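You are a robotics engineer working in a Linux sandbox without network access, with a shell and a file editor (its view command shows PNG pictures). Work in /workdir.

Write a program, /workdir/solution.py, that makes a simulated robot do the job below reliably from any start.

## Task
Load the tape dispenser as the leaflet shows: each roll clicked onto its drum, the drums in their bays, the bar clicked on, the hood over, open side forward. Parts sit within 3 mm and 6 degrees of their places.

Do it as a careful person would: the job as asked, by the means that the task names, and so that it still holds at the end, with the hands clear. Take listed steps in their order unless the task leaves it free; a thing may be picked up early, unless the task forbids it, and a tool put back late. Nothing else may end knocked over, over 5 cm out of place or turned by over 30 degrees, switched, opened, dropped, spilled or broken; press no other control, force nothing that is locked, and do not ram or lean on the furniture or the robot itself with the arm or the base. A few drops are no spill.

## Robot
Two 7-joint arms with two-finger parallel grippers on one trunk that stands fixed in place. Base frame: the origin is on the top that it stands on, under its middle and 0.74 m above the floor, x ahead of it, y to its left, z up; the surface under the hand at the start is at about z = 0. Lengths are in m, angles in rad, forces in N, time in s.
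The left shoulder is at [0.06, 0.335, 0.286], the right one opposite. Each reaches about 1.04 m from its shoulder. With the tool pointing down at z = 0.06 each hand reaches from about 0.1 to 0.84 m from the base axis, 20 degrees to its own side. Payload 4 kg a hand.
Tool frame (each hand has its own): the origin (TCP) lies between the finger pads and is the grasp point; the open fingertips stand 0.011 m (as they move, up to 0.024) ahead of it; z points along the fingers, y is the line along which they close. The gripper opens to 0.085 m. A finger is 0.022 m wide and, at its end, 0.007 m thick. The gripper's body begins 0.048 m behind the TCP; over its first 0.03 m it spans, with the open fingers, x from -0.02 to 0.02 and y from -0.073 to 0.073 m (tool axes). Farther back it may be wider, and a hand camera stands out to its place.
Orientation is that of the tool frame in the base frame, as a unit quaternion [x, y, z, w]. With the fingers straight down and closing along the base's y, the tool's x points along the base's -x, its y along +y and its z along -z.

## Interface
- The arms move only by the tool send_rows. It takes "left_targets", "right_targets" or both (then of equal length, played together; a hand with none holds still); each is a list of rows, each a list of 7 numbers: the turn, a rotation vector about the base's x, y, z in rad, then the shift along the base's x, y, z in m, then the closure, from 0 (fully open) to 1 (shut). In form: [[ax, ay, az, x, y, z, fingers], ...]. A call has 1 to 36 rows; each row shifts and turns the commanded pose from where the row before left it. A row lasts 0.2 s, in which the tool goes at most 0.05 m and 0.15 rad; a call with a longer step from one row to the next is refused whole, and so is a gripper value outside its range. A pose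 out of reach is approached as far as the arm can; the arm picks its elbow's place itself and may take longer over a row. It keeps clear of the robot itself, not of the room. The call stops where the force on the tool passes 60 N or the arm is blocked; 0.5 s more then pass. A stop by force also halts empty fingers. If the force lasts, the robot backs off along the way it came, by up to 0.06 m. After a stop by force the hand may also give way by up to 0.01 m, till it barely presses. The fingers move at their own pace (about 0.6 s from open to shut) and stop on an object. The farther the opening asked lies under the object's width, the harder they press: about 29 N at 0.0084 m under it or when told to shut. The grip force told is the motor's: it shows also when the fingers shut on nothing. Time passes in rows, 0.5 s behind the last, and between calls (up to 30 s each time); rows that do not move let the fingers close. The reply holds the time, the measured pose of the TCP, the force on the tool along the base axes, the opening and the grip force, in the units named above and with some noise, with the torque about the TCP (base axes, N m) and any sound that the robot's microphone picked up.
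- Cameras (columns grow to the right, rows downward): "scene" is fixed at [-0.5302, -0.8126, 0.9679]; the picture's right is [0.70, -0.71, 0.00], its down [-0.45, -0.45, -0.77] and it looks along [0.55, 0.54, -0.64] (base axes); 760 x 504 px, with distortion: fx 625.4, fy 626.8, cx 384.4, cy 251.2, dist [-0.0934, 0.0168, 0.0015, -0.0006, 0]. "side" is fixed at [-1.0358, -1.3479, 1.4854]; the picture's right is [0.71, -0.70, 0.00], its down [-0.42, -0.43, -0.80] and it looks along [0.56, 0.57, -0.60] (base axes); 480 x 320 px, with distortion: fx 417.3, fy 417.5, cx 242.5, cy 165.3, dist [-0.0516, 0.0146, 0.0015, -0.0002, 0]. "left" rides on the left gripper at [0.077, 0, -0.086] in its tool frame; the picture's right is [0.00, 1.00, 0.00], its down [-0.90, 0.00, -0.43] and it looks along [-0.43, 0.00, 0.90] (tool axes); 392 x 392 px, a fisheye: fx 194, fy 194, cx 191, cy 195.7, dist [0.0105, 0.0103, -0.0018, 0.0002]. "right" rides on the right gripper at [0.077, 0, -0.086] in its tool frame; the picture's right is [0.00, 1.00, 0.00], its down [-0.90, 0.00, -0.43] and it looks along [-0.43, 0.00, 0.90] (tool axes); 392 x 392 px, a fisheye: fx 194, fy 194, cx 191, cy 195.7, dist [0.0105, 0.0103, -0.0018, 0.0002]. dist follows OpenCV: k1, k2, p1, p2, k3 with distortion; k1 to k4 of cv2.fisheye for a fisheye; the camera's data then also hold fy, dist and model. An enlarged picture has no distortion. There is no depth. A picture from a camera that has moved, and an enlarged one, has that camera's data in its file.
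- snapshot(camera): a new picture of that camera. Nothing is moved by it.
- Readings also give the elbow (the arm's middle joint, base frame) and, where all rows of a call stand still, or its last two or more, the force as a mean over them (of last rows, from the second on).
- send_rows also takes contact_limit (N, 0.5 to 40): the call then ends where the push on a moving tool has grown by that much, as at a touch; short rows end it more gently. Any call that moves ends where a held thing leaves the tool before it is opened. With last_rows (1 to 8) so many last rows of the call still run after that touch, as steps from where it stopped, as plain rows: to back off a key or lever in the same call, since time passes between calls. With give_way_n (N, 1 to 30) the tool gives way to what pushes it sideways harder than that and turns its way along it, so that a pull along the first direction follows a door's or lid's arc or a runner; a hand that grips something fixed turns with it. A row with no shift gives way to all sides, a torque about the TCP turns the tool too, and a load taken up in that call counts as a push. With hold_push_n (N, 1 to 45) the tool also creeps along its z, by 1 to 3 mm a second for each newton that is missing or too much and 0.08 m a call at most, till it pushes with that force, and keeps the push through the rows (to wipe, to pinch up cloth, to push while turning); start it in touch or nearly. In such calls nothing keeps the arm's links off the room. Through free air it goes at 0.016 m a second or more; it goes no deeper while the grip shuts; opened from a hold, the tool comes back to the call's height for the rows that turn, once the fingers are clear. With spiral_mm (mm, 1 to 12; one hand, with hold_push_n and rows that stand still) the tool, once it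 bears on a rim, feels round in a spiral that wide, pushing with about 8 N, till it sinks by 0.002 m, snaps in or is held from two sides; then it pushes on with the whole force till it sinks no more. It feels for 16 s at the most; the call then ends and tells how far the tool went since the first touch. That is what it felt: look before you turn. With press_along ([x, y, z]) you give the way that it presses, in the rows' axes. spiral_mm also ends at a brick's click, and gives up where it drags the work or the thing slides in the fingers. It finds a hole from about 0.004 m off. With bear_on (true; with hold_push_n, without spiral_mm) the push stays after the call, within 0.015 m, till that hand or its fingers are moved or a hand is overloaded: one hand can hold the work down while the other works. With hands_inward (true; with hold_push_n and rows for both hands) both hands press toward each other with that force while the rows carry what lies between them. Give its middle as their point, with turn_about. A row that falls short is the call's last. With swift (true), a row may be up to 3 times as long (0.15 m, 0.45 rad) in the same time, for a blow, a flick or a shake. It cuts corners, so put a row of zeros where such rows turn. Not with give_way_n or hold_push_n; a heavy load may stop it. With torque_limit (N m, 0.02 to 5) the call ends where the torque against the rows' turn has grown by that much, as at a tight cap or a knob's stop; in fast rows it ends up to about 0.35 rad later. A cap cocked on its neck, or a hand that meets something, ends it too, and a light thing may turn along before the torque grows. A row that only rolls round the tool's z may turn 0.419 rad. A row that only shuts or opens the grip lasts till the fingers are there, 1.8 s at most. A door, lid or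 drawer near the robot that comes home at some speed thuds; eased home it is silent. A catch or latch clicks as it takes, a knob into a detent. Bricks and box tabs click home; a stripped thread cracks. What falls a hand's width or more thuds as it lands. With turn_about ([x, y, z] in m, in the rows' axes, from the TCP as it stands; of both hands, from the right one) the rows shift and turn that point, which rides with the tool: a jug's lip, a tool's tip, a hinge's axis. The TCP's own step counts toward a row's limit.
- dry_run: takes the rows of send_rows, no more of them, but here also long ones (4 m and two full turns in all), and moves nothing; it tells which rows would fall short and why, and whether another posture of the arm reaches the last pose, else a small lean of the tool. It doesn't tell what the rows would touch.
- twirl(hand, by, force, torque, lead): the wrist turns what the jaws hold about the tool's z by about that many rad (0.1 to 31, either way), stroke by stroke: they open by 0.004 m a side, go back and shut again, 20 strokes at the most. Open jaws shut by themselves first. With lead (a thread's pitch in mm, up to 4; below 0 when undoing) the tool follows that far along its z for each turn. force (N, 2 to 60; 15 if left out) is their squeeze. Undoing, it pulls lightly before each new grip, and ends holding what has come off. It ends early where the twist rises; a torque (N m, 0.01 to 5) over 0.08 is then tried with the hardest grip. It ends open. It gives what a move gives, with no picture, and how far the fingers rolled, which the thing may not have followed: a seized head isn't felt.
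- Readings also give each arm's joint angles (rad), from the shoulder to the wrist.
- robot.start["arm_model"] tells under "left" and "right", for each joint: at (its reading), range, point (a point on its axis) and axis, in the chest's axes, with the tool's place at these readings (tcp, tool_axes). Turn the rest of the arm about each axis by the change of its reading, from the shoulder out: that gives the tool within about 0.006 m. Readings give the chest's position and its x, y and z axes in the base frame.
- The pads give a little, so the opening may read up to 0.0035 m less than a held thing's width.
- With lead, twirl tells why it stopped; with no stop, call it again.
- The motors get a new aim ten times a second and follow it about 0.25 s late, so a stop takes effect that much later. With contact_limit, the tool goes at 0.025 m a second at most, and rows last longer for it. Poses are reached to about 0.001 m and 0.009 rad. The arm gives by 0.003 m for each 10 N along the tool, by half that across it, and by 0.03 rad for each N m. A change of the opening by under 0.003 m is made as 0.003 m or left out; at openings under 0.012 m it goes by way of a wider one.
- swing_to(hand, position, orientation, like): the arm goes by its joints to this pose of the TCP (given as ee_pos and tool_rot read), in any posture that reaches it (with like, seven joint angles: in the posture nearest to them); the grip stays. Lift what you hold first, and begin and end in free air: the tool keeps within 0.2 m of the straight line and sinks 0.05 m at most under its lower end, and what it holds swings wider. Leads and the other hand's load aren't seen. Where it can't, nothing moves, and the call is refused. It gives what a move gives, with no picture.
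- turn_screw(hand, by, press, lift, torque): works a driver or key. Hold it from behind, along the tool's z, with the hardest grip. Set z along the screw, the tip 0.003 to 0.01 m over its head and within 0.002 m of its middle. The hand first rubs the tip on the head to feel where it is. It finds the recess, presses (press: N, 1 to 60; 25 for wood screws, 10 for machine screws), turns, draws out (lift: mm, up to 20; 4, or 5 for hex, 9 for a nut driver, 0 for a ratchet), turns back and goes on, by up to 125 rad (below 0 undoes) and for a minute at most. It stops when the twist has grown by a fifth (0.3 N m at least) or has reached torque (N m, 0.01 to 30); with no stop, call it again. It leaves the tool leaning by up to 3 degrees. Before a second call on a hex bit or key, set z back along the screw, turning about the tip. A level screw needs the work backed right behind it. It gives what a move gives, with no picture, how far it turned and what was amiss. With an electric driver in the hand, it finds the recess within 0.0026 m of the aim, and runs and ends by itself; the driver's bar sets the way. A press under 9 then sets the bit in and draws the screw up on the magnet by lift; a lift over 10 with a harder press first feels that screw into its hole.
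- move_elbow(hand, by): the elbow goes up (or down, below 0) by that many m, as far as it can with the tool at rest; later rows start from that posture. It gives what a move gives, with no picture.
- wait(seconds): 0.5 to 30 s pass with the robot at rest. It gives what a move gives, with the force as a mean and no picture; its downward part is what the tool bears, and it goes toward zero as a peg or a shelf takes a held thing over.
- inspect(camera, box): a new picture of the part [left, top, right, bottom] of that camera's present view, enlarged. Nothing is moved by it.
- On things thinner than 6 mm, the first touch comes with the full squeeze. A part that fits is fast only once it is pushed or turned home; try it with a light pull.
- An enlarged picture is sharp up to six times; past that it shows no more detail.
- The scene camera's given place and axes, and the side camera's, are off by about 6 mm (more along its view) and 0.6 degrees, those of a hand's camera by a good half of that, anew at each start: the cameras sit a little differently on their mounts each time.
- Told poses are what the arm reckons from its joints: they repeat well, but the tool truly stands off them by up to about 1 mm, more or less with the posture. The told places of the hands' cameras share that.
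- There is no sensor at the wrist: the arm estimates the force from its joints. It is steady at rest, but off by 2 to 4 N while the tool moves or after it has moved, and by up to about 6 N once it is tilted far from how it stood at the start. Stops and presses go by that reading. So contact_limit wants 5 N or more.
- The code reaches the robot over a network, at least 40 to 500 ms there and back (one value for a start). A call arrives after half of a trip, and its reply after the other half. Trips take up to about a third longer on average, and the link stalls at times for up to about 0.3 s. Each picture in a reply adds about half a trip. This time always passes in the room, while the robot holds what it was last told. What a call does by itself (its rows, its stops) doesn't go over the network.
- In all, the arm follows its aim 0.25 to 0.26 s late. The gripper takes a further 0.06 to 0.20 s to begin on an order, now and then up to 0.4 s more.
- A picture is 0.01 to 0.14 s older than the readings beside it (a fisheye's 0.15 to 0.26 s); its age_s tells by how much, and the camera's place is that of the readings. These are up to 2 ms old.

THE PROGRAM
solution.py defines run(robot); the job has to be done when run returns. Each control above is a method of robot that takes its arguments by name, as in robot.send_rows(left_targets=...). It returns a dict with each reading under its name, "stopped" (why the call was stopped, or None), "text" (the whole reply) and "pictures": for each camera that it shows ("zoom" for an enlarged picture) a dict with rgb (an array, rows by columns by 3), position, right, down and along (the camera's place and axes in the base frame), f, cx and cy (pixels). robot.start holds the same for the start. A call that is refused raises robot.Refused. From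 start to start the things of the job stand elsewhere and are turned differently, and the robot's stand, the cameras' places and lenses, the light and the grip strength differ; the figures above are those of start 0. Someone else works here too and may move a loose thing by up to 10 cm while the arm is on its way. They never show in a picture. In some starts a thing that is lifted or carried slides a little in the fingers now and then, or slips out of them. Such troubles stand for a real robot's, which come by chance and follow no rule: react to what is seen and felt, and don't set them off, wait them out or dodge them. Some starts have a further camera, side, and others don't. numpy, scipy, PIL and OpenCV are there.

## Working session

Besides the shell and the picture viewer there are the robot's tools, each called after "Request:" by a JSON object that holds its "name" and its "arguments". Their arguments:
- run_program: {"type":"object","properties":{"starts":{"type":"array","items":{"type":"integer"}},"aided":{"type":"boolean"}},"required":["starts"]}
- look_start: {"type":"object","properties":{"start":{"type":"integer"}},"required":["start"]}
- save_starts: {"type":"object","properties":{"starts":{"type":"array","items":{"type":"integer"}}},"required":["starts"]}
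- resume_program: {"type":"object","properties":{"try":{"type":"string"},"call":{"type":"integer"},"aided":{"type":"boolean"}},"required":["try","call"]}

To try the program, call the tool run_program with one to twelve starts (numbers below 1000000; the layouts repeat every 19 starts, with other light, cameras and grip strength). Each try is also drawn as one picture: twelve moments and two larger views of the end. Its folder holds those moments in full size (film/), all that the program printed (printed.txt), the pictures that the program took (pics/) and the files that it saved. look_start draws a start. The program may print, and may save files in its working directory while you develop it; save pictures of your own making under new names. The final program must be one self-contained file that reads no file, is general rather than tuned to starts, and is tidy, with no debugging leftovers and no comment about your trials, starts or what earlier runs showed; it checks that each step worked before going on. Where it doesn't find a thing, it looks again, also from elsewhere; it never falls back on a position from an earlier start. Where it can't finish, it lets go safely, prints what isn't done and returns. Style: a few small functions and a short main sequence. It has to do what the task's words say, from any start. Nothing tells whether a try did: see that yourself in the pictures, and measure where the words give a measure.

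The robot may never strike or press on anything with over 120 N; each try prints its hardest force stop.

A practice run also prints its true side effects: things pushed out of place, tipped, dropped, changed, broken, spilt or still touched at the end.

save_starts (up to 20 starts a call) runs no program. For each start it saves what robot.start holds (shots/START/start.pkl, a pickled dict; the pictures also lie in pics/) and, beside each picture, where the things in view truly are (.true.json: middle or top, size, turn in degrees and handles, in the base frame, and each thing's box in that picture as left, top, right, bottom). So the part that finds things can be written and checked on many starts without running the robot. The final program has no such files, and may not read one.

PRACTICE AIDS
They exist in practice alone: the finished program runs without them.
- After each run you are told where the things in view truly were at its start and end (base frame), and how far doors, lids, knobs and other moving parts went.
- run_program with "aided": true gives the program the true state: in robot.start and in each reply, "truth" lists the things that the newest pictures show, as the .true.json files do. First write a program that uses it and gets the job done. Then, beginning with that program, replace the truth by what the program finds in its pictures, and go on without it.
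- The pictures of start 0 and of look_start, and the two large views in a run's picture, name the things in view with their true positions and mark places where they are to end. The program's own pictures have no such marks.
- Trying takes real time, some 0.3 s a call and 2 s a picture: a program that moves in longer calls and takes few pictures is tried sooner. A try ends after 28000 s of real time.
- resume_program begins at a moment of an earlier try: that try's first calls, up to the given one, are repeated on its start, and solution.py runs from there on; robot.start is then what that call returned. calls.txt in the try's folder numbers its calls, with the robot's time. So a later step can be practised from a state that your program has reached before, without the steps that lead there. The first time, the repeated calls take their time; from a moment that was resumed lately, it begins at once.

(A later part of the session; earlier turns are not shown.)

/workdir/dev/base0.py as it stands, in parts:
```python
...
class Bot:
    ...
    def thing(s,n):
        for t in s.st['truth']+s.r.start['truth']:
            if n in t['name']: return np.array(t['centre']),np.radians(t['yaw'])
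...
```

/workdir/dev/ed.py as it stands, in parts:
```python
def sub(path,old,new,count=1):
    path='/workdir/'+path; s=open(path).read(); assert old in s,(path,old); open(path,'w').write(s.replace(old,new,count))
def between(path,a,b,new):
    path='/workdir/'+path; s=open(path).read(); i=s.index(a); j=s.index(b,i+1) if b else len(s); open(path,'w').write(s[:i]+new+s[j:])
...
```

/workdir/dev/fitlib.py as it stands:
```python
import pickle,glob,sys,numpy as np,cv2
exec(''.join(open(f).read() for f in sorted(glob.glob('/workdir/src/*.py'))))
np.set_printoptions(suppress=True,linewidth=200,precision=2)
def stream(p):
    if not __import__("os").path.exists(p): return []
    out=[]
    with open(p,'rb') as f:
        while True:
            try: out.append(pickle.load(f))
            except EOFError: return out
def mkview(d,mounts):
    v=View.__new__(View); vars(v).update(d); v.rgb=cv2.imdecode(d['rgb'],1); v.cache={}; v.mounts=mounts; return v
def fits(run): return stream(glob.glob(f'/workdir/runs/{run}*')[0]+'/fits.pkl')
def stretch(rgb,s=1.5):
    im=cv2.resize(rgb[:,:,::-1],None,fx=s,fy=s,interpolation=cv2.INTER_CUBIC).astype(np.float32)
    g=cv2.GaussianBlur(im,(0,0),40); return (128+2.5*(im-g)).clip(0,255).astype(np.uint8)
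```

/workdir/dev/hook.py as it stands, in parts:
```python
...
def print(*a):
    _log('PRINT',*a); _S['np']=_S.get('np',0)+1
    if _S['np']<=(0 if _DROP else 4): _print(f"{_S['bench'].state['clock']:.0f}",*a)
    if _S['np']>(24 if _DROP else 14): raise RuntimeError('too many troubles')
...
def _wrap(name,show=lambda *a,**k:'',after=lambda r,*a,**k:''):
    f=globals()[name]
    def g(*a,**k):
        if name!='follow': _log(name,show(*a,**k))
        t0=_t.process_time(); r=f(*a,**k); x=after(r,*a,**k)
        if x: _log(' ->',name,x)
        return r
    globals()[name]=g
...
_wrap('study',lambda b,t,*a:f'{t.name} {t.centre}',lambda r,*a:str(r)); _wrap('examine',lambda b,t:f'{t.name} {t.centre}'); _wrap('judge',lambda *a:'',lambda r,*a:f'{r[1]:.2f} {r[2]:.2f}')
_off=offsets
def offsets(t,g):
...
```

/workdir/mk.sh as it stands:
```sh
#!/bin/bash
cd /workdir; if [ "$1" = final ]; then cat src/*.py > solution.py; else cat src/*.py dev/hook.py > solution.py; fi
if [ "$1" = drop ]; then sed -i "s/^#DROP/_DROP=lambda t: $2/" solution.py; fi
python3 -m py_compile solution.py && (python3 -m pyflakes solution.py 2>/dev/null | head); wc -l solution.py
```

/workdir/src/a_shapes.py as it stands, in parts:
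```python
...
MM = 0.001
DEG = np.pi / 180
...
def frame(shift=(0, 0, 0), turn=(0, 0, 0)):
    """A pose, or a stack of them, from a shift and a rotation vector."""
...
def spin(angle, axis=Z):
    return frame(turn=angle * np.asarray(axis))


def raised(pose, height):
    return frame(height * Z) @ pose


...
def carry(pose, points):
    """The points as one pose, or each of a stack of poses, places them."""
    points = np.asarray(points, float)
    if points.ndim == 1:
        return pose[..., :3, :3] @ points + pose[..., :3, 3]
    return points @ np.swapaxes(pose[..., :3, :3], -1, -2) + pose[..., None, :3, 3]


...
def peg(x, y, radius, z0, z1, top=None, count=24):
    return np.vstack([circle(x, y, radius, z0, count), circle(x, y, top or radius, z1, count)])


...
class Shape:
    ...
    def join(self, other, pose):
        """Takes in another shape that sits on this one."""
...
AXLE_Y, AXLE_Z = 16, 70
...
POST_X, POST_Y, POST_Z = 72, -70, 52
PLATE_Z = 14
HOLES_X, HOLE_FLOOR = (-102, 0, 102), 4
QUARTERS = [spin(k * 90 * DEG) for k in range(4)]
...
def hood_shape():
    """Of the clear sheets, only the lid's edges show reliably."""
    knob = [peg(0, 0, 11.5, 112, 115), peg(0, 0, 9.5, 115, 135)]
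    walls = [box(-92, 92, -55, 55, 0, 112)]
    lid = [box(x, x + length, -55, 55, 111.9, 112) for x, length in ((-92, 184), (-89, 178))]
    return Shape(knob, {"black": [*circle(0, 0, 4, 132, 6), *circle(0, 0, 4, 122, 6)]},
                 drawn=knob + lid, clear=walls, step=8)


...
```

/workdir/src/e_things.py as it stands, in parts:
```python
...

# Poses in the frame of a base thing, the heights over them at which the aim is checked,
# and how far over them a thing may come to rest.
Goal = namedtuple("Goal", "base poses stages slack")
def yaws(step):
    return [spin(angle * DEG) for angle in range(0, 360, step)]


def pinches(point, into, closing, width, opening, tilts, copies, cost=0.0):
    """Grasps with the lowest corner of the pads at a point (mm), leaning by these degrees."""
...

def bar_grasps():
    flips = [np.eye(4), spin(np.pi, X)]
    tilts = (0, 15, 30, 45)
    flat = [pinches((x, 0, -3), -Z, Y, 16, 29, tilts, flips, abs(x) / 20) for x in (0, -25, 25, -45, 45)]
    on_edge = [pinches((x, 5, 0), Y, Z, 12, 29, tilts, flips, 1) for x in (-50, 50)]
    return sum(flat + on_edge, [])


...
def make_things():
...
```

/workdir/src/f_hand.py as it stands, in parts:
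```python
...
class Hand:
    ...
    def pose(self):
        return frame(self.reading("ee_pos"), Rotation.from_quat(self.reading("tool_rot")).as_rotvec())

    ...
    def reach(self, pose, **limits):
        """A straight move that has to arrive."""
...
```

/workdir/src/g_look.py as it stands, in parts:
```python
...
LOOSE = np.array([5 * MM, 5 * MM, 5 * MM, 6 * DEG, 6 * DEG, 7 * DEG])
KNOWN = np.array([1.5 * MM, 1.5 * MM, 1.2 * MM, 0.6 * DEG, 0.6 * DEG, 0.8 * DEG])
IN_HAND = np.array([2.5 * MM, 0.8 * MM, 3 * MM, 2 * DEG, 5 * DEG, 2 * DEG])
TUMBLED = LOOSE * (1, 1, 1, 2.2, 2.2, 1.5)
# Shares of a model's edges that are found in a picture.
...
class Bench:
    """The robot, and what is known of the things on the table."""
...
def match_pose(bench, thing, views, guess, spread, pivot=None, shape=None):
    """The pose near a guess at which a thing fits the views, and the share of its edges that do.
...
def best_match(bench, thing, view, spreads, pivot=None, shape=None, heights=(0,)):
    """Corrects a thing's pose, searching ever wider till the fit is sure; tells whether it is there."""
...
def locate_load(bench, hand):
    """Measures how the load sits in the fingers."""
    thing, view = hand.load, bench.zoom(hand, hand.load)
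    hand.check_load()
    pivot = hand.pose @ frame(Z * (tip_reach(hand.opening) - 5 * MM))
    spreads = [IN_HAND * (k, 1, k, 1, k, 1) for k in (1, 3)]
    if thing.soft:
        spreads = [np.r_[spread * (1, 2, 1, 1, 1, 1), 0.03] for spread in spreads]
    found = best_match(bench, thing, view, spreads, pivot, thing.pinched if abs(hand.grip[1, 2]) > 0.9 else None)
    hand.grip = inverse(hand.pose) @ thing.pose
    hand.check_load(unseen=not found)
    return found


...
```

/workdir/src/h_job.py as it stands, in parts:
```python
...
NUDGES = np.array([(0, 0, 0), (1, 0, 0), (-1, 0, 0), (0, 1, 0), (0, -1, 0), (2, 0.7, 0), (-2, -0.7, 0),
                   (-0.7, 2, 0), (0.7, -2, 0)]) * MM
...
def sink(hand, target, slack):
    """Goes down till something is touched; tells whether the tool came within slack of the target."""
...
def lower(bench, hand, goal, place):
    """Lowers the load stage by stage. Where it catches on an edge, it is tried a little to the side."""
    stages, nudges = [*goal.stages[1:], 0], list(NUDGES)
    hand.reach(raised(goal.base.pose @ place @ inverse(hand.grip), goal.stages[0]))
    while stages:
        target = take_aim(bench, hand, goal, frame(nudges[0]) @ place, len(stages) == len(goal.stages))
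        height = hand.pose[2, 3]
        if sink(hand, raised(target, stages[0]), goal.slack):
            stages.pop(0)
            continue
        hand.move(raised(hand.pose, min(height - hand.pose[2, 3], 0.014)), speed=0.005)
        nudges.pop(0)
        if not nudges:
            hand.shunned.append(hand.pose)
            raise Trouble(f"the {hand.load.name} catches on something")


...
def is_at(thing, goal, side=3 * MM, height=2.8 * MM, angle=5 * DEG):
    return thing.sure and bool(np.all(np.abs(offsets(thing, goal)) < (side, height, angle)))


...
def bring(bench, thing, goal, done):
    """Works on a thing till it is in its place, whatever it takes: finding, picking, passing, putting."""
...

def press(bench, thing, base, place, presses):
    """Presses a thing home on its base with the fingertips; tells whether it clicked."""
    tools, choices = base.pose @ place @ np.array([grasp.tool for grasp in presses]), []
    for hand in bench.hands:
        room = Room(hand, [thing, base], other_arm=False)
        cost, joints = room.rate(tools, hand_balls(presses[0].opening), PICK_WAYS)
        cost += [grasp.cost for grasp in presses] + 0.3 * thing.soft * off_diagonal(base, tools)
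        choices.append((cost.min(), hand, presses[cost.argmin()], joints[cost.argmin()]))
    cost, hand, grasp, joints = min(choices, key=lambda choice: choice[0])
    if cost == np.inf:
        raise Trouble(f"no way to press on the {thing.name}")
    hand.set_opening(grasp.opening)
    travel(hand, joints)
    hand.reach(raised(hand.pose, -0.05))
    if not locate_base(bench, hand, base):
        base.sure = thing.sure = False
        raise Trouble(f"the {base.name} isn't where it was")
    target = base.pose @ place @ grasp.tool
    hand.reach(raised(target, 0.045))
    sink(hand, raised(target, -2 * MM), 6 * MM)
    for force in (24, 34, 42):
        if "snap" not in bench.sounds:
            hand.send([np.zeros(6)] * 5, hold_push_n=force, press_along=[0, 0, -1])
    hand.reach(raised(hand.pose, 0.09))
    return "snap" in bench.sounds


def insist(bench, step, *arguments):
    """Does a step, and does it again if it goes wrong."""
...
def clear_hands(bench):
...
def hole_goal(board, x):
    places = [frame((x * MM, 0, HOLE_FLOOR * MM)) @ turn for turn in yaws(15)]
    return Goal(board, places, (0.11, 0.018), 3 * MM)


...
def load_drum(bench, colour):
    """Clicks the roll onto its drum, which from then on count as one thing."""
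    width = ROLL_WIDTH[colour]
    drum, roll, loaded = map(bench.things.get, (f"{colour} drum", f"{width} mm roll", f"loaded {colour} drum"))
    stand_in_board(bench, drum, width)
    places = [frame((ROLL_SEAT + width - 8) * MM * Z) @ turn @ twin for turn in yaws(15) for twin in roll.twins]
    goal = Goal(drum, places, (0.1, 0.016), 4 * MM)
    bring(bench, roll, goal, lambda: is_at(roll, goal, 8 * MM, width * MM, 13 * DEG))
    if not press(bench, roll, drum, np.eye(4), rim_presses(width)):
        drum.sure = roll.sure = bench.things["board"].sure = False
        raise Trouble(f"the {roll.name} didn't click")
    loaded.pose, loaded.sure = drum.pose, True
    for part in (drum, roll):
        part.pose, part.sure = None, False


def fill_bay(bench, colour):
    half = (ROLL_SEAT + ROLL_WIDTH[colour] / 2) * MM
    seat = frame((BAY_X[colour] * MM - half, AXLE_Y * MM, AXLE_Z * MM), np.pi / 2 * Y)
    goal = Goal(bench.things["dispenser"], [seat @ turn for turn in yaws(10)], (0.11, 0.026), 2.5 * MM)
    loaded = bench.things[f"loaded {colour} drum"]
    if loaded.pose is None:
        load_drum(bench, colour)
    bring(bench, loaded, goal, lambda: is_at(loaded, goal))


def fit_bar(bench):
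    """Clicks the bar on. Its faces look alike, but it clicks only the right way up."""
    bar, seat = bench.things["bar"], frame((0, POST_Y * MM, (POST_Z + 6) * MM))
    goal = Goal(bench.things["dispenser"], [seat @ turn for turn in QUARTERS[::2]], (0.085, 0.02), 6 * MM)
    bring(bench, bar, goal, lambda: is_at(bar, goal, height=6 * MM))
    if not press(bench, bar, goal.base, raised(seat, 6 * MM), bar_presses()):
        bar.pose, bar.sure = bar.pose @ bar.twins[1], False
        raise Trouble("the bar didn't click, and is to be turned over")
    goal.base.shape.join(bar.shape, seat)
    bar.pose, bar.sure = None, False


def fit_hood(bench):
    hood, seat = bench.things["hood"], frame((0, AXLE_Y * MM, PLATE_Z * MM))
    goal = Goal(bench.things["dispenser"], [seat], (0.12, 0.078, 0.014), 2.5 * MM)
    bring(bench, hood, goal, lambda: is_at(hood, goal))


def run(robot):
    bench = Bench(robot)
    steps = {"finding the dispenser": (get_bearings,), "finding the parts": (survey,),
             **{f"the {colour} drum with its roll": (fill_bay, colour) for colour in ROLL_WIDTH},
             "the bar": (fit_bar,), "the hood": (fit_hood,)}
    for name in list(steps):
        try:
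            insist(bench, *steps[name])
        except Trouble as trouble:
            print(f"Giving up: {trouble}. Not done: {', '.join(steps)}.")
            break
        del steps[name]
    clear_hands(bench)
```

```bash
cd /workdir; cat dev/ed.py; python3 - <<'EOF'
exec(open('/workdir/dev/ed.py').read())
sub(A,'PLATE_Z = 14\n','PLATE_Z, KNOB_TOP = 14, 135\n')
sub(A,'peg(0, 0, 9.5, 115, 135)]','peg(0, 0, 9.5, 115, KNOB_TOP)]')
sub(E,'''def bar_grasps():''','''def knob_presses():
    return pinches((0, 0, KNOB_TOP), -Z, Y, 0, 0, (0, 15, 30, 45), yaws(15)[:12])


def bar_grasps():''')
sub(E,'''# Poses in the frame of a base thing, the heights over them at which the aim is checked,
# and how far over them a thing may come to rest.''','''# Poses in the frame of a base thing, the heights over them through which a load is lowered,
# and how far over such a height it may come to rest.''')
sub(G,'''TUMBLED = LOOSE''','''HANGING = np.array([0.4 * MM, 0.2 * MM, 3 * MM, 0.1 * DEG, 0.3 * DEG, 2 * DEG])
TUMBLED = LOOSE''')
sub(G,'''    found = best_match(bench, thing, view, spreads, pivot,''','''    elif thing.kind == "hood":
        spreads = [HANGING, HANGING * (1, 1, 3, 1, 1, 1), *spreads]
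    found = best_match(bench, thing, view, spreads, pivot,''')
sub(H,'stages, nudges = [*goal.stages[1:], 0], list(NUDGES)','stages, nudges = list(goal.stages[1:]), list(NUDGES)')
sub(H,'len(stages) == len(goal.stages))','stages[0] == goal.stages[1])')
sub(H,'(0.11, 0.018), 3 * MM','(0.11, 0.018, 0), 3 * MM')
sub(H,'(0.1, 0.016), 4 * MM','(0.1, 0.016, 0), 4 * MM')
sub(H,'(0.11, 0.026), 2.5 * MM','(0.11, 0.026, 0), 2.5 * MM')
sub(H,'(0.085, 0.02), 6 * MM','(0.085, 0.02, 0), 6 * MM')
sub(H,'''def press(bench, thing, base, place, presses):
    """Presses a thing home on its base with the fingertips; tells whether it clicked."""
''','''def touch(bench, thing, base, place, presses):
    """Sets the fingertips on a thing; gives the hand, and how far over its place the thing was felt."""
''')
sub(H,'''    sink(hand, raised(target, -2 * MM), 6 * MM)
    for force in (24, 34, 42):''','''    sink(hand, raised(target, -6 * MM), 10 * MM)
    return hand, hand.pose[2, 3] - target[2, 3]


def press(bench, thing, base, place, presses):
    """Presses a thing home on its base; tells whether it clicked."""
    hand, _ = touch(bench, thing, base, place, presses)
    for force in (24, 34, 42):''')
between(H,'def fit_hood(bench):','def run(robot):','''def feels_seated(bench, hood):
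    """Feels for the top of the knob, as pictures of the clear hood can't tell whether it stands on a lug."""
    hand, height = touch(bench, hood, hood, np.eye(4), knob_presses())
    hood.pose = raised(hood.pose, height)
    hand.reach(raised(hand.pose, 0.09))
    return carry(hood.pose, KNOB_TOP * MM * Z)[2] < (PLATE_Z + KNOB_TOP + 2.2) * MM


def fit_hood(bench):
    hood, seat = bench.things["hood"], frame((0, AXLE_Y * MM, PLATE_Z * MM))
    goal = Goal(bench.things["dispenser"], [seat], (0.12, 0.078, 0.014, -0.005), 7.5 * MM)
    bring(bench, hood, goal, lambda: is_at(hood, goal, 5 * MM, 9 * MM, 6 * DEG) and feels_seated(bench, hood))


''')
sub(K,"_off=offsets","_wrap('feels_seated',lambda *a:'',lambda r,b,h:f'{r} top {carry(h.pose,.135*Z)[2]*1000-149:.1f}')\n_off=offsets")
EOF
tail -32 src/h_job.py; cat dev/body.py
```

```text
def sub(path,old,new,count=1):
    path='/workdir/'+path; s=open(path).read(); assert old in s,(path,old); open(path,'w').write(s.replace(old,new,count))
def between(path,a,b,new):
    path='/workdir/'+path; s=open(path).read(); i=s.index(a); j=s.index(b,i+1) if b else len(s); open(path,'w').write(s[:i]+new+s[j:])
A,B,C,D,E,F,G,H='src/a_shapes.py src/b_arm.py src/c_vision.py src/d_search.py src/e_things.py src/f_hand.py src/g_look.py src/h_job.py'.split(); K='dev/hook.py'
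        raise Trouble("the bar didn't click, and is to be turned over")
    goal.base.shape.join(bar.shape, seat)
    bar.pose, bar.sure = None, False


def feels_seated(bench, hood):
    """Feels for the top of the knob, as pictures of the clear hood can't tell whether it stands on a lug."""
    hand, height = touch(bench, hood, hood, np.eye(4), knob_presses())
    hood.pose = raised(hood.pose, height)
    hand.reach(raised(hand.pose, 0.09))
    return carry(hood.pose, KNOB_TOP * MM * Z)[2] < (PLATE_Z + KNOB_TOP + 2.2) * MM


def fit_hood(bench):
    hood, seat = bench.things["hood"], frame((0, AXLE_Y * MM, PLATE_Z * MM))
    goal = Goal(bench.things["dispenser"], [seat], (0.12, 0.078, 0.014, -0.005), 7.5 * MM)
    bring(bench, hood, goal, lambda: is_at(hood, goal, 5 * MM, 9 * MM, 6 * DEG) and feels_seated(bench, hood))


def run(robot):
    bench = Bench(robot)
    steps = {"finding the dispenser": (get_bearings,), "finding the parts": (survey,),
             **{f"the {colour} drum with its roll": (fill_bay, colour) for colour in ROLL_WIDTH},
             "the bar": (fit_bar,), "the hood": (fit_hood,)}
    for name in list(steps):
        try:
            insist(bench, *steps[name])
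        except Trouble as trouble:
            print(f"Giving up: {trouble}. Not done: {', '.join(steps)}.")
            break
        del steps[name]
    clear_hands(bench)
match_pose=_mp
def body(b):
    roll=b.things[f'{WIDTH} mm roll']
    for tilt,depth in PLAN:
      out=[]
      for w in WS:
        _S['np']=4
        flips=[np.eye(4), frame((0,0,WIDTH*MM),np.pi*X)]
        roll.grasps=[g for g in pinches((0,0,WIDTH-depth),-Z,Y,w,36,(tilt,),[t@f for t in yaws(15) for f in flips][:24])]
        if not roll.sure: find(b,roll)
        cost,hand,grasp,joints=best_pick(b,roll,dict.fromkeys(b.hands,0))
        hand.set_opening(grasp.opening)
        if w==WS[0]: travel(hand,joints)
        else: grasp=min(roll.grasps,key=lambda g:apart(roll.pose@g.tool,hand.pose)[1])
        p0=roll.pose
        hand.reach(frame(.03*Z)@roll.pose@grasp.tool); hand.reach(roll.pose@grasp.tool,speed=.008)
        hand.take_hold(roll,grasp); op=hand.opening; down=hand.pose; g0=hand.grip
        hand.reach(raised(hand.pose,.02),speed=.005); hand.reach(raised(hand.pose,.03),speed=.015)
        hand.send([[0,0,0,0,0,.04],[0,0,0,0,0,-.04],[0,0,0,.03,0,0],[0,0,0,-.03,0,0]])
        v=b.snapshot(hand.side)
        sp=np.r_[IN_HAND*(2,2,2,1,1,1),.03]
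        p1,s1=match_pose(b,roll,[v],roll.pose,sp,hand.pose); p2,s2=match_pose(b,roll,[v],p0,LYING)
        held=s1>s2
        d=(carry(p1,roll.middle)-roll.centre)*1000
        out.append(f"{w}:{op*1000:.1f}{'H' if held else '-'}"+(f"({d[2]:.0f},{np.degrees(np.arccos(abs(p1[2,2]))):.0f}d)" if held else ''))
        hand.reach(down,speed=.008); hand.let_go(.036); hand.reach(raised(hand.pose,.06))
        roll.pose=p0; roll.sure=locate(b,hand,roll,LYING)
      _log('EXP',tilt,depth,*out)
WIDTH=36; WS=(46,49,52,55,58,61); PLAN=((0,16),(15,16),(30,16),(0,10),(15,10),(30,10),(15,21))
```

```bash
cd /workdir; cat > dev/body.py <<'EOF'
def body(b):
    d=b.things['dispenser']; d.shape.join(b.things['bar'].shape,frame((0, POST_Y * MM, (POST_Z + 6) * MM))); b.things['bar'].pose=None
    b.things['hood'].sure=True
    insist(b,fit_hood); clear_hands(b)
EOF
tail -2 runs/045_start56/calls.txt; python3 dev/res.py 045_start56 1062.0 dev/body.py
```

```text
482 1062.2 s send_rows
483 1062.7 s inspect
045_start56 call 482 at 1062.2
```

Request:
{"name": "resume_program", "arguments": {"try": "045_start56", "call": 482, "aided": true}}

```text
start 56: the program ran to its end; ended at 1223 s after 90 calls; force stops 0; side effects: none; picture: runs/046_start56/film.png
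truly, at the start (base frame, m): bench tape dispenser middle [0.473, -0.058, 0.042], turned -11.0 degrees; yellow drum middle [0.986, -0.062, 0.019], turned 93.0 degrees; red drum middle [0.779, -0.053, 0.029], turned -176.0 degrees; blue drum middle [0.677, -0.06, 0.035], turned -176.0 degrees; clear dust hood middle [0.217, -0.078, 0.068], turned -101.0 degrees; narrow tape roll middle [0.458, 0.138, 0.006], turned 76.0 degrees; medium tape roll middle [0.734, 0.117, 0.012], turned 17.0 degrees; wide tape roll middle [0.387, 0.27, 0.018], turned -160.0 degrees; tape rest bar middle [0.214, 0.058, 0.006], turned 177.0 degrees; leaflet middle [0.534, -0.301, 0.133], turned -176.0 degrees
truly, at the end (base frame, m): bench tape dispenser middle [0.473, -0.058, 0.042], turned -11.0 degrees; yellow drum middle [0.417, -0.032, 0.07], turned 79.0 degrees; red drum middle [0.464, -0.04, 0.07], turned 79.0 degrees; blue drum middle [0.523, -0.051, 0.07], turned 79.0 degrees; clear dust hood middle [0.475, -0.043, 0.082], turned -11.0 degrees; narrow tape roll middle [0.417, -0.032, 0.07], turned 79.0 degrees; medium tape roll middle [0.464, -0.04, 0.07], turned -101.0 degrees; wide tape roll middle [0.523, -0.051, 0.07], turned 79.0 degrees; tape rest bar middle [0.46, -0.127, 0.058], turned 169.0 degrees; leaflet middle [0.534, -0.301, 0.133], turned -176.0 degrees; loading board middle [0.783, -0.052, 0.007], turned -176.0 degrees
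troubles 0
```

```bash
cd /workdir; cut -c1-170 runs/046_start56/log.txt
```

```text
 1062.2   offsets hood 0.0 0.0 0.0
 1062.2 feels_seated 
 1066.0   width left 31.7/0.0 -> 0.0/25.6
 1066.0 travel left [ 0.73  0.61  0.    1.02  0.    1.51 -0.28] [ 0.47 -0.04  0.31] 1deg
 1069.2   fit#1 hood l1 share 0.75 d [-0.26 -1.58  0.72] 0.4deg err [ 0.82  2.14 -2.01] tilt 0.5/4 yaw -11.0/-11.0 0.1s
 1071.4 sink off [-0.99  0.3  50.78] [ 0.21 -0.32  0.03]
 1076.3    ! send_rows stopped in row 20 (left hand): the force on the tool changed by as much as was asked; the   
 1076.3  -> sink True off [-0.09  0.1   7.98] [-0.08 -0.01  0.03] F [-0.1, -0.1, 1.6]
 1078.0  -> feels_seated False top 4.5
 1078.0 pick hood
 1082.0   width left 0.0/26.2 -> 36.0/0.1
 1082.0 travel left [ 0.73  0.61  0.    1.05 -0.01  1.47 -0.27] [ 0.47 -0.04  0.29] 1deg
 1084.5   fit#2 hood l1 share 0.82 d [-0.35 -0.83 -1.68] 1.2deg err [ 0.47  1.31 -1.7 ] tilt 1.6/4 yaw -11.1/-11.0 0.1s
 1087.6   fit#3 hood l1 share 0.81 d [-0.58 -0.65  1.05] 1.0deg err [-0.1   0.66 -0.66] tilt 2.6/4 yaw -11.1/-11.0 0.1s
 1091.3   hold off [-0.83 -0.05  0.61] [ 0.68  0.69 -0.05  1.34 -0.01  1.09 -0.26]
 1092.8   width left 36.0/0.2 -> 19.5/31.9
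 1097.1 put hood left
 1097.1 travel left [ 0.73  0.61  0.    1.09 -0.    1.43 -0.28] [ 0.47 -0.04  0.28] 0deg
 1101.0 locate_load 19.5 31.8
 1101.0   fit#4 hood l1 share 0.69 d [ 0.27 -0.17  0.14] 0.1deg err [0.37 0.69 0.29] tilt 0.5/2 yaw -10.4/-10.0 0.1s
 1101.0   fit#5 hood l1 share 0.69 d [ 0.27 -0.17  0.14] 0.1deg err [0.37 0.69 0.3 ] tilt 0.5/2 yaw -10.4/-10.0 0.1s
 1101.0   fit#6 hood l1 share 0.67 d [ 0.38 -0.52  0.23] 0.6deg err [0.48 0.34 0.39] tilt 1.0/2 yaw -10.4/-10.0 0.1s
 1101.0   fit#7 hood l1 share 0.67 d [ 0.38 -0.52  0.24] 0.6deg err [0.48 0.33 0.4 ] tilt 1.0/2 yaw -10.4/-10.0 0.1s
 1101.0   fit#8 dispenser l1 share 0.50 d [ 0.52 -0.07 -0.26] 0.1deg err [-0.12 -0.29  1.59] tilt 0.6/0 yaw -10.8/-11.0 0.1s
 1101.0   fit#9 dispenser l1 share 0.50 d [ 0.52 -0.08 -0.31] 0.1deg err [-0.12 -0.29  1.53] tilt 0.6/0 yaw -10.8/-11.0 0.1s
 1106.4 sink off [-0.22 -0.35 42.68] [ 0.33 -0.25  0.28]
 1110.9  -> sink True off [ 0.08 -0.15 -0.12] [-0.01 -0.17 -0.06] F [1.6, 0.0, -1.3]
 1110.9 locate_load 19.5 31.9
 1110.9   fit#10 hood l1 share 0.60 d [-0.12 -0.02 -0.75] 0.1deg err [-0.27  1.49 -0.85] tilt 0.7/2 yaw -10.8/-11.0 0.1s
 1110.9   fit#11 hood l1 share 0.61 d [-0.12 -0.02 -0.78] 0.1deg err [-0.27  1.49 -0.89] tilt 0.7/2 yaw -10.8/-11.0 0.1s
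 1110.9   fit#12 hood l1 share 0.63 d [-0.4  -0.84  0.2 ] 1.2deg err [-0.55  0.68  0.1 ] tilt 1.7/2 yaw -10.9/-11.0 0.1s
 1110.9   fit#13 hood l1 share 0.63 d [-0.39 -0.86  0.22] 1.3deg err [-0.54  0.65  0.12] tilt 1.8/2 yaw -11.0/-11.0 0.1s
 1110.9   fit#14 dispenser l1 share 0.48 d [-0.34  0.08  0.18] 0.1deg err [-0.46 -0.2   1.76] tilt 0.6/0 yaw -10.8/-11.0 0.1s
 1110.9   fit#15 dispenser l1 share 0.48 d [-0.35  0.09  0.2 ] 0.1deg err [-0.47 -0.2   1.79] tilt 0.6/0 yaw -10.8/-11.0 0.1s
 1115.1 sink off [-0.26 -0.01 62.45] [-0.14 -0.06  0.02]
 1121.2  -> sink True off [-0.56 -0.01  1.05] [0.05 0.25 0.02] F [0.2, 0.9, -1.5]
 1121.2 locate_load 19.5 31.3
 1121.2   fit#16 hood l1 share 0.66 d [-0.09  0.36 -1.42] 0.7deg err [-0.81  1.15 -1.18] tilt 0.3/2 yaw -10.1/-11.0 0.1s
 1121.2   fit#17 hood l1 share 0.67 d [-0.09  0.35 -1.46] 0.7deg err [-0.8   1.15 -1.22] tilt 0.3/2 yaw -10.1/-11.0 0.1s
 1121.2   fit#18 hood l1 share 0.72 d [ 0.24  1.34 -1.52] 1.0deg err [-0.48  2.13 -1.28] tilt 0.7/2 yaw -10.5/-11.0 0.1s
 1121.2   fit#19 hood l1 share 0.72 d [ 0.29  1.33 -1.61] 1.0deg err [-0.42  2.12 -1.37] tilt 0.8/2 yaw -10.6/-11.0 0.1s
 1121.2   fit#20 dispenser l1 share 0.44 d [-0.34 -0.04 -0.12] 0.3deg err [-0.8  -0.24  1.64] tilt 0.7/0 yaw -10.8/-11.0 0.1s
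 1121.2   fit#21 dispenser l1 share 0.44 d [-0.35 -0.05 -0.15] 0.3deg err [-0.81 -0.25  1.61] tilt 0.7/0 yaw -10.8/-11.0 0.1s
 1126.5 sink off [ 0.37 -0.55 18.12] [ 0.05 -0.01  0.29]
 1129.0    ! send_rows stopped in row 8 (left hand): the force on the tool changed by as much as was asked; the c  
 1129.0  -> sink True off [-0.13  0.35  6.22] [-0.42 -0.02  0.29] F [1.2, 0.7, -1.6]
 1130.3   width left 19.5/31.7 -> 32.0/0.0
 1134.0   fit#22 hood l1 share 0.83 d [1.19 0.9  2.31] 3.3deg err [-0.88  0.75  0.32] tilt 3.5/4 yaw -12.0/-12.0 0.1s
 1134.0   offsets hood 1.5 2.3 3.3
 1134.0 feels_seated 
 1137.6   width left 32.0/0.0 -> 0.0/25.7
 1137.6 travel left [ 0.69  0.59  0.    1.04 -0.06  1.48 -0.21] [ 0.48 -0.04  0.31] 3deg
 1140.6   fit#23 hood l1 share 0.87 d [-0.04 -0.    0.26] 0.3deg err [-0.92  0.74  0.58] tilt 3.8/4 yaw -12.0/-12.0 0.1s
 1142.8 sink off [-0.37  0.65 50.49] [0.06 0.06 0.01]
 1147.8    ! send_rows stopped in row 21 (left hand): the force on the tool changed by as much as was asked; the   
 1147.8  -> sink True off [0.23 0.05 5.89] [0.06 0.06 0.01] F [-0.3, 0.5, 2.5]
 1149.6  -> feels_seated False top 3.8
 1149.6 pick hood
 1153.7   width left 0.0/26.1 -> 36.0/0.0
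 1153.7 travel left [ 0.68  0.59  0.    1.09 -0.06  1.43 -0.21] [ 0.48 -0.04  0.29] 4deg
 1156.3   fit#24 hood l1 share 0.88 d [ 0.01 -0.63  0.12] 0.4deg err [-0.91  0.11  0.59] tilt 4.2/4 yaw -11.9/-12.0 0.1s
 1159.6   fit#25 hood l1 share 0.83 d [-0.42  0.43  0.74] 0.4deg err [-1.33  0.54  1.33] tilt 4.3/4 yaw -11.9/-12.0 0.1s
 1163.4   hold off [-1.02  0.12  0.67] [ 0.66  0.68 -0.04  1.37 -0.05  1.06 -0.19]
 1164.8   width left 36.0/0.1 -> 19.5/31.7
 1169.1 put hood left
 1169.1 travel left [ 0.73  0.61  0.    1.1  -0.    1.42 -0.27] [ 0.47 -0.04  0.28] 1deg
 1173.1 locate_load 19.5 31.5
 1173.1   fit#26 hood l1 share 0.70 d [-0.03  0.12 -0.4 ] 0.2deg err [-1.03  0.39  0.73] tilt 0.7/0 yaw -10.8/-11.0 0.1s
 1173.1   fit#27 hood l1 share 0.70 d [-0.03  0.12 -0.41] 0.2deg err [-1.03  0.39  0.72] tilt 0.7/0 yaw -10.8/-11.0 0.1s
 1173.1   fit#28 hood l1 share 0.66 d [ 0.23  0.32 -0.72] 0.4deg err [-0.77  0.59  0.4 ] tilt 0.9/0 yaw -10.8/-11.0 0.1s
 1173.1   fit#29 hood l1 share 0.67 d [ 0.26  0.29 -0.74] 0.4deg err [-0.74  0.56  0.39] tilt 1.0/0 yaw -10.8/-11.0 0.1s
 1173.1   fit#30 dispenser l1 share 0.51 d [ 0.4  -0.06 -0.04] 0.1deg err [-0.4  -0.31  1.6 ] tilt 0.6/0 yaw -10.8/-11.0 0.1s
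 1173.1   fit#31 dispenser l1 share 0.51 d [ 0.42 -0.07 -0.04] 0.1deg err [-0.39 -0.31  1.6 ] tilt 0.6/0 yaw -10.8/-11.0 0.1s
 1178.4 sink off [-0.34 -1.2  41.43] [-0.09  0.    0.08]
 1182.7  -> sink True off [-0.64  1.1  -1.17] [ 0.35 -0.1   0.08] F [-0.4, -0.1, -1.2]
 1182.7 locate_load 19.5 31.4
 1182.7   fit#32 hood l1 share 0.60 d [ 0.23  0.14 -0.71] 0.7deg err [-0.96  0.4   0.12] tilt 0.6/1 yaw -10.1/-11.0 0.1s
 1182.7   fit#33 hood l1 share 0.61 d [ 0.18  0.16 -1.03] 0.9deg err [-1.01  0.43 -0.21] tilt 0.6/1 yaw -9.9/-11.0 0.1s
 1182.7   fit#34 hood l1 share 0.74 d [ 0.97  1.44 -1.78] 1.4deg err [-0.22  1.71 -0.95] tilt 1.5/1 yaw -10.5/-11.0 0.1s
 1182.7   fit#35 hood l1 share 0.74 d [ 1.01  1.48 -1.86] 1.5deg err [-0.18  1.75 -1.03] tilt 1.5/1 yaw -10.5/-11.0 0.1s
 1182.7   fit#36 dispenser l1 share 0.49 d [ 0.27  0.15 -0.07] 0.1deg err [-0.13 -0.15  1.53] tilt 0.5/0 yaw -10.9/-11.0 0.1s
 1182.7   fit#37 dispenser l1 share 0.49 d [ 0.27  0.15 -0.08] 0.1deg err [-0.13 -0.16  1.51] tilt 0.6/0 yaw -10.8/-11.0 0.1s
 1188.0 sink off [-1.05 -0.23 61.41] [ 0.26  0.03 -0.44]
 1194.0  -> sink True off [-0.75 -0.33 -1.79] [-0.46 -0.03  0.15] F [0.3, 0.7, -1.1]
 1194.0 locate_load 19.5 31.7
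 1194.0   fit#38 hood l1 share 0.70 d [-0.07 -0.12  1.14] 0.7deg err [-0.15  0.77 -0.71] tilt 1.0/2 yaw -11.4/-11.0 0.1s
 1194.0   fit#39 hood l1 share 0.70 d [-0.08 -0.12  1.2 ] 0.8deg err [-0.16  0.78 -0.65] tilt 1.0/2 yaw -11.4/-11.0 0.1s
 1194.0   fit#40 hood l1 share 0.71 d [ 0.3   1.52 -1.69] 1.4deg err [ 0.22  2.41 -3.54] tilt 0.5/2 yaw -10.8/-11.0 0.1s
 1194.0   fit#41 hood l1 share 0.71 d [ 0.34  1.56 -1.76] 1.5deg err [ 0.26  2.46 -3.61] tilt 0.6/2 yaw -10.8/-11.0 0.1s
 1194.0   fit#42 dispenser l1 share 0.45 d [-0.69 -0.37  0.28] 0.0deg err [-0.83 -0.52  1.8 ] tilt 0.6/0 yaw -10.8/-11.0 0.1s
 1194.0   fit#43 dispenser l1 share 0.45 d [-0.73 -0.36  0.31] 0.0deg err [-0.86 -0.51  1.84] tilt 0.5/0 yaw -10.8/-11.0 0.1s
 1199.4 sink off [-0.16  0.08 18.36] [-0.01  0.05 -0.02]
 1202.2    ! send_rows stopped in row 8 (left hand): the force on the tool changed by as much as was asked; the c  
 1202.2  -> sink True off [-0.06  0.08  3.86] [ 0.39 -0.27 -0.02] F [2.4, -0.4, -1.8]
 1203.6   width left 19.5/31.9 -> 32.0/0.1
 1207.3   fit#44 hood l1 share 0.85 d [-0.84  0.08 -1.76] 0.8deg err [-0.92  0.55 -0.55] tilt 0.4/0 yaw -10.8/-11.0 0.1s
 1207.3   offsets hood 0.8 -1.8 0.8
 1207.3 feels_seated 
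 1210.8   width left 32.0/0.0 -> 0.0/25.8
 1210.8 travel left [ 0.73  0.62  0.    1.   -0.01  1.52 -0.28] [ 0.47 -0.04  0.3 ] 0deg
 1214.1   fit#45 hood l1 share 0.88 d [0.07 0.12 0.27] 0.1deg err [-0.85  0.67 -0.29] tilt 0.4/0 yaw -10.8/-11.0 0.1s
 1216.2 sink off [ 0.34  0.41 52.15] [-0.14 -0.24 -0.01]
 1221.5    ! send_rows stopped in row 22 (left hand): the force on the tool changed by as much as was asked; the   
 1221.5  -> sink True off [0.14 0.41 6.05] [ 0.22  0.27 -0.01] F [1.2, 1.3, 1.8]
 1223.2  -> feels_seated True top 0.3
 1223.2 END cpu 18.851004524
```

```bash
cd /workdir; cat > dev/disp1.py <<'EOF'
exec(open('/workdir/dev/fitlib.py').read())
T=make_things()
class B:
    things=T
    unhidden=Bench.unhidden
b=B()
def flat(p,t):
    c=carry(p,t.middle); q=spin(np.arctan2(p[1,0],p[0,0])); q[:2,3]=c[:2]-carry(q,t.middle)[:2]; return q
for nm in ('dispenser','board'):
  R={k:[] for k in ('run','flat','tight','mid')}; d=T[nm]
  for run in sorted(glob.glob('/workdir/runs/04[45]*')):
    for f in stream(run+'/fits.pkl'):
        if f['name']!=nm or not f['truth'] or not np.allclose(f['spread'],KNOWN) or f['share']<.4: continue
        for k,p in f['things'].items(): T[k].pose=p
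        v=[mkview(x,f['mounts']) for x in f['views']]
        def err(p):
            yaw=(np.degrees(np.arctan2(p[1,0],p[0,0]))-f['truth']['yaw']+90)%180-90
            return [*((carry(p,d.middle)-f['truth']['centre'])*1000),np.degrees(np.arccos(p[2,2])),yaw]
        R['run'].append([*err(f['pose']),f['share']])
        for k,sp in (('flat',KNOWN),('tight',KNOWN*(1,1,.2,.1,.1,1)),('mid',KNOWN*(1,1,.4,.3,.3,1))):
            p,s=match_pose(b,d,v,flat(f['guess'],d),sp); R[k].append([*err(p),s])
  for k,r in R.items():
    r=np.array(r); print(nm,k,len(r),'mean',r.mean(0),'p90',np.percentile(np.abs(r),90,axis=0),'max',np.abs(r).max(0),'share p5',np.percentile(r[:,-1],5).round(2))
EOF
python3 dev/disp1.py
```

```text
dispenser run 192 mean [-0.05 -0.08  0.58  0.31 -0.06  0.61] p90 [1.12 0.99 2.23 0.53 0.77 0.7 ] max [2.21 1.94 3.37 0.97 1.   0.74] share p5 0.47
dispenser flat 192 mean [-0.03 -0.11  0.28  0.3  -0.06  0.56] p90 [1.18 1.05 1.39 0.51 0.74 0.7 ] max [1.85 2.09 2.32 1.4  1.01 0.75] share p5 0.34
dispenser tight 192 mean [-0.02 -0.1   0.02  0.01 -0.05  0.54] p90 [1.17 1.09 0.16 0.02 0.7  0.67] max [5.25 2.56 0.28 0.03 1.05 0.72] share p5 0.32
dispenser mid 192 mean [-0.02 -0.1   0.08  0.07 -0.05  0.55] p90 [1.16 1.1  0.49 0.13 0.7  0.68] max [5.23 2.25 0.84 0.25 1.02 0.75] share p5 0.32
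board run 30 mean [0.51 0.09 0.05 0.2  0.04 0.85] p90 [1.48 0.84 1.12 0.35 0.67 0.98] max [1.73 1.07 1.48 0.64 0.82 0.99] share p5 0.64
board flat 30 mean [0.51 0.11 0.12 0.16 0.05 0.85] p90 [1.44 0.83 0.83 0.33 0.67 0.98] max [1.89 1.08 1.15 0.41 0.82 0.99] share p5 0.64
board tight 30 mean [0.49 0.2  0.01 0.   0.06 0.83] p90 [1.57 0.95 0.11 0.01 0.68 0.98] max [2.06 1.4  0.13 0.01 0.84 0.99] share p5 0.63
board mid 30 mean [0.5  0.18 0.04 0.04 0.06 0.83] p90 [1.49 0.89 0.32 0.06 0.67 0.98] max [2.01 1.28 0.41 0.1  0.84 0.99] share p5 0.63
```

```bash
cd /workdir; ./mk.sh
```

```text
2088 solution.py
```

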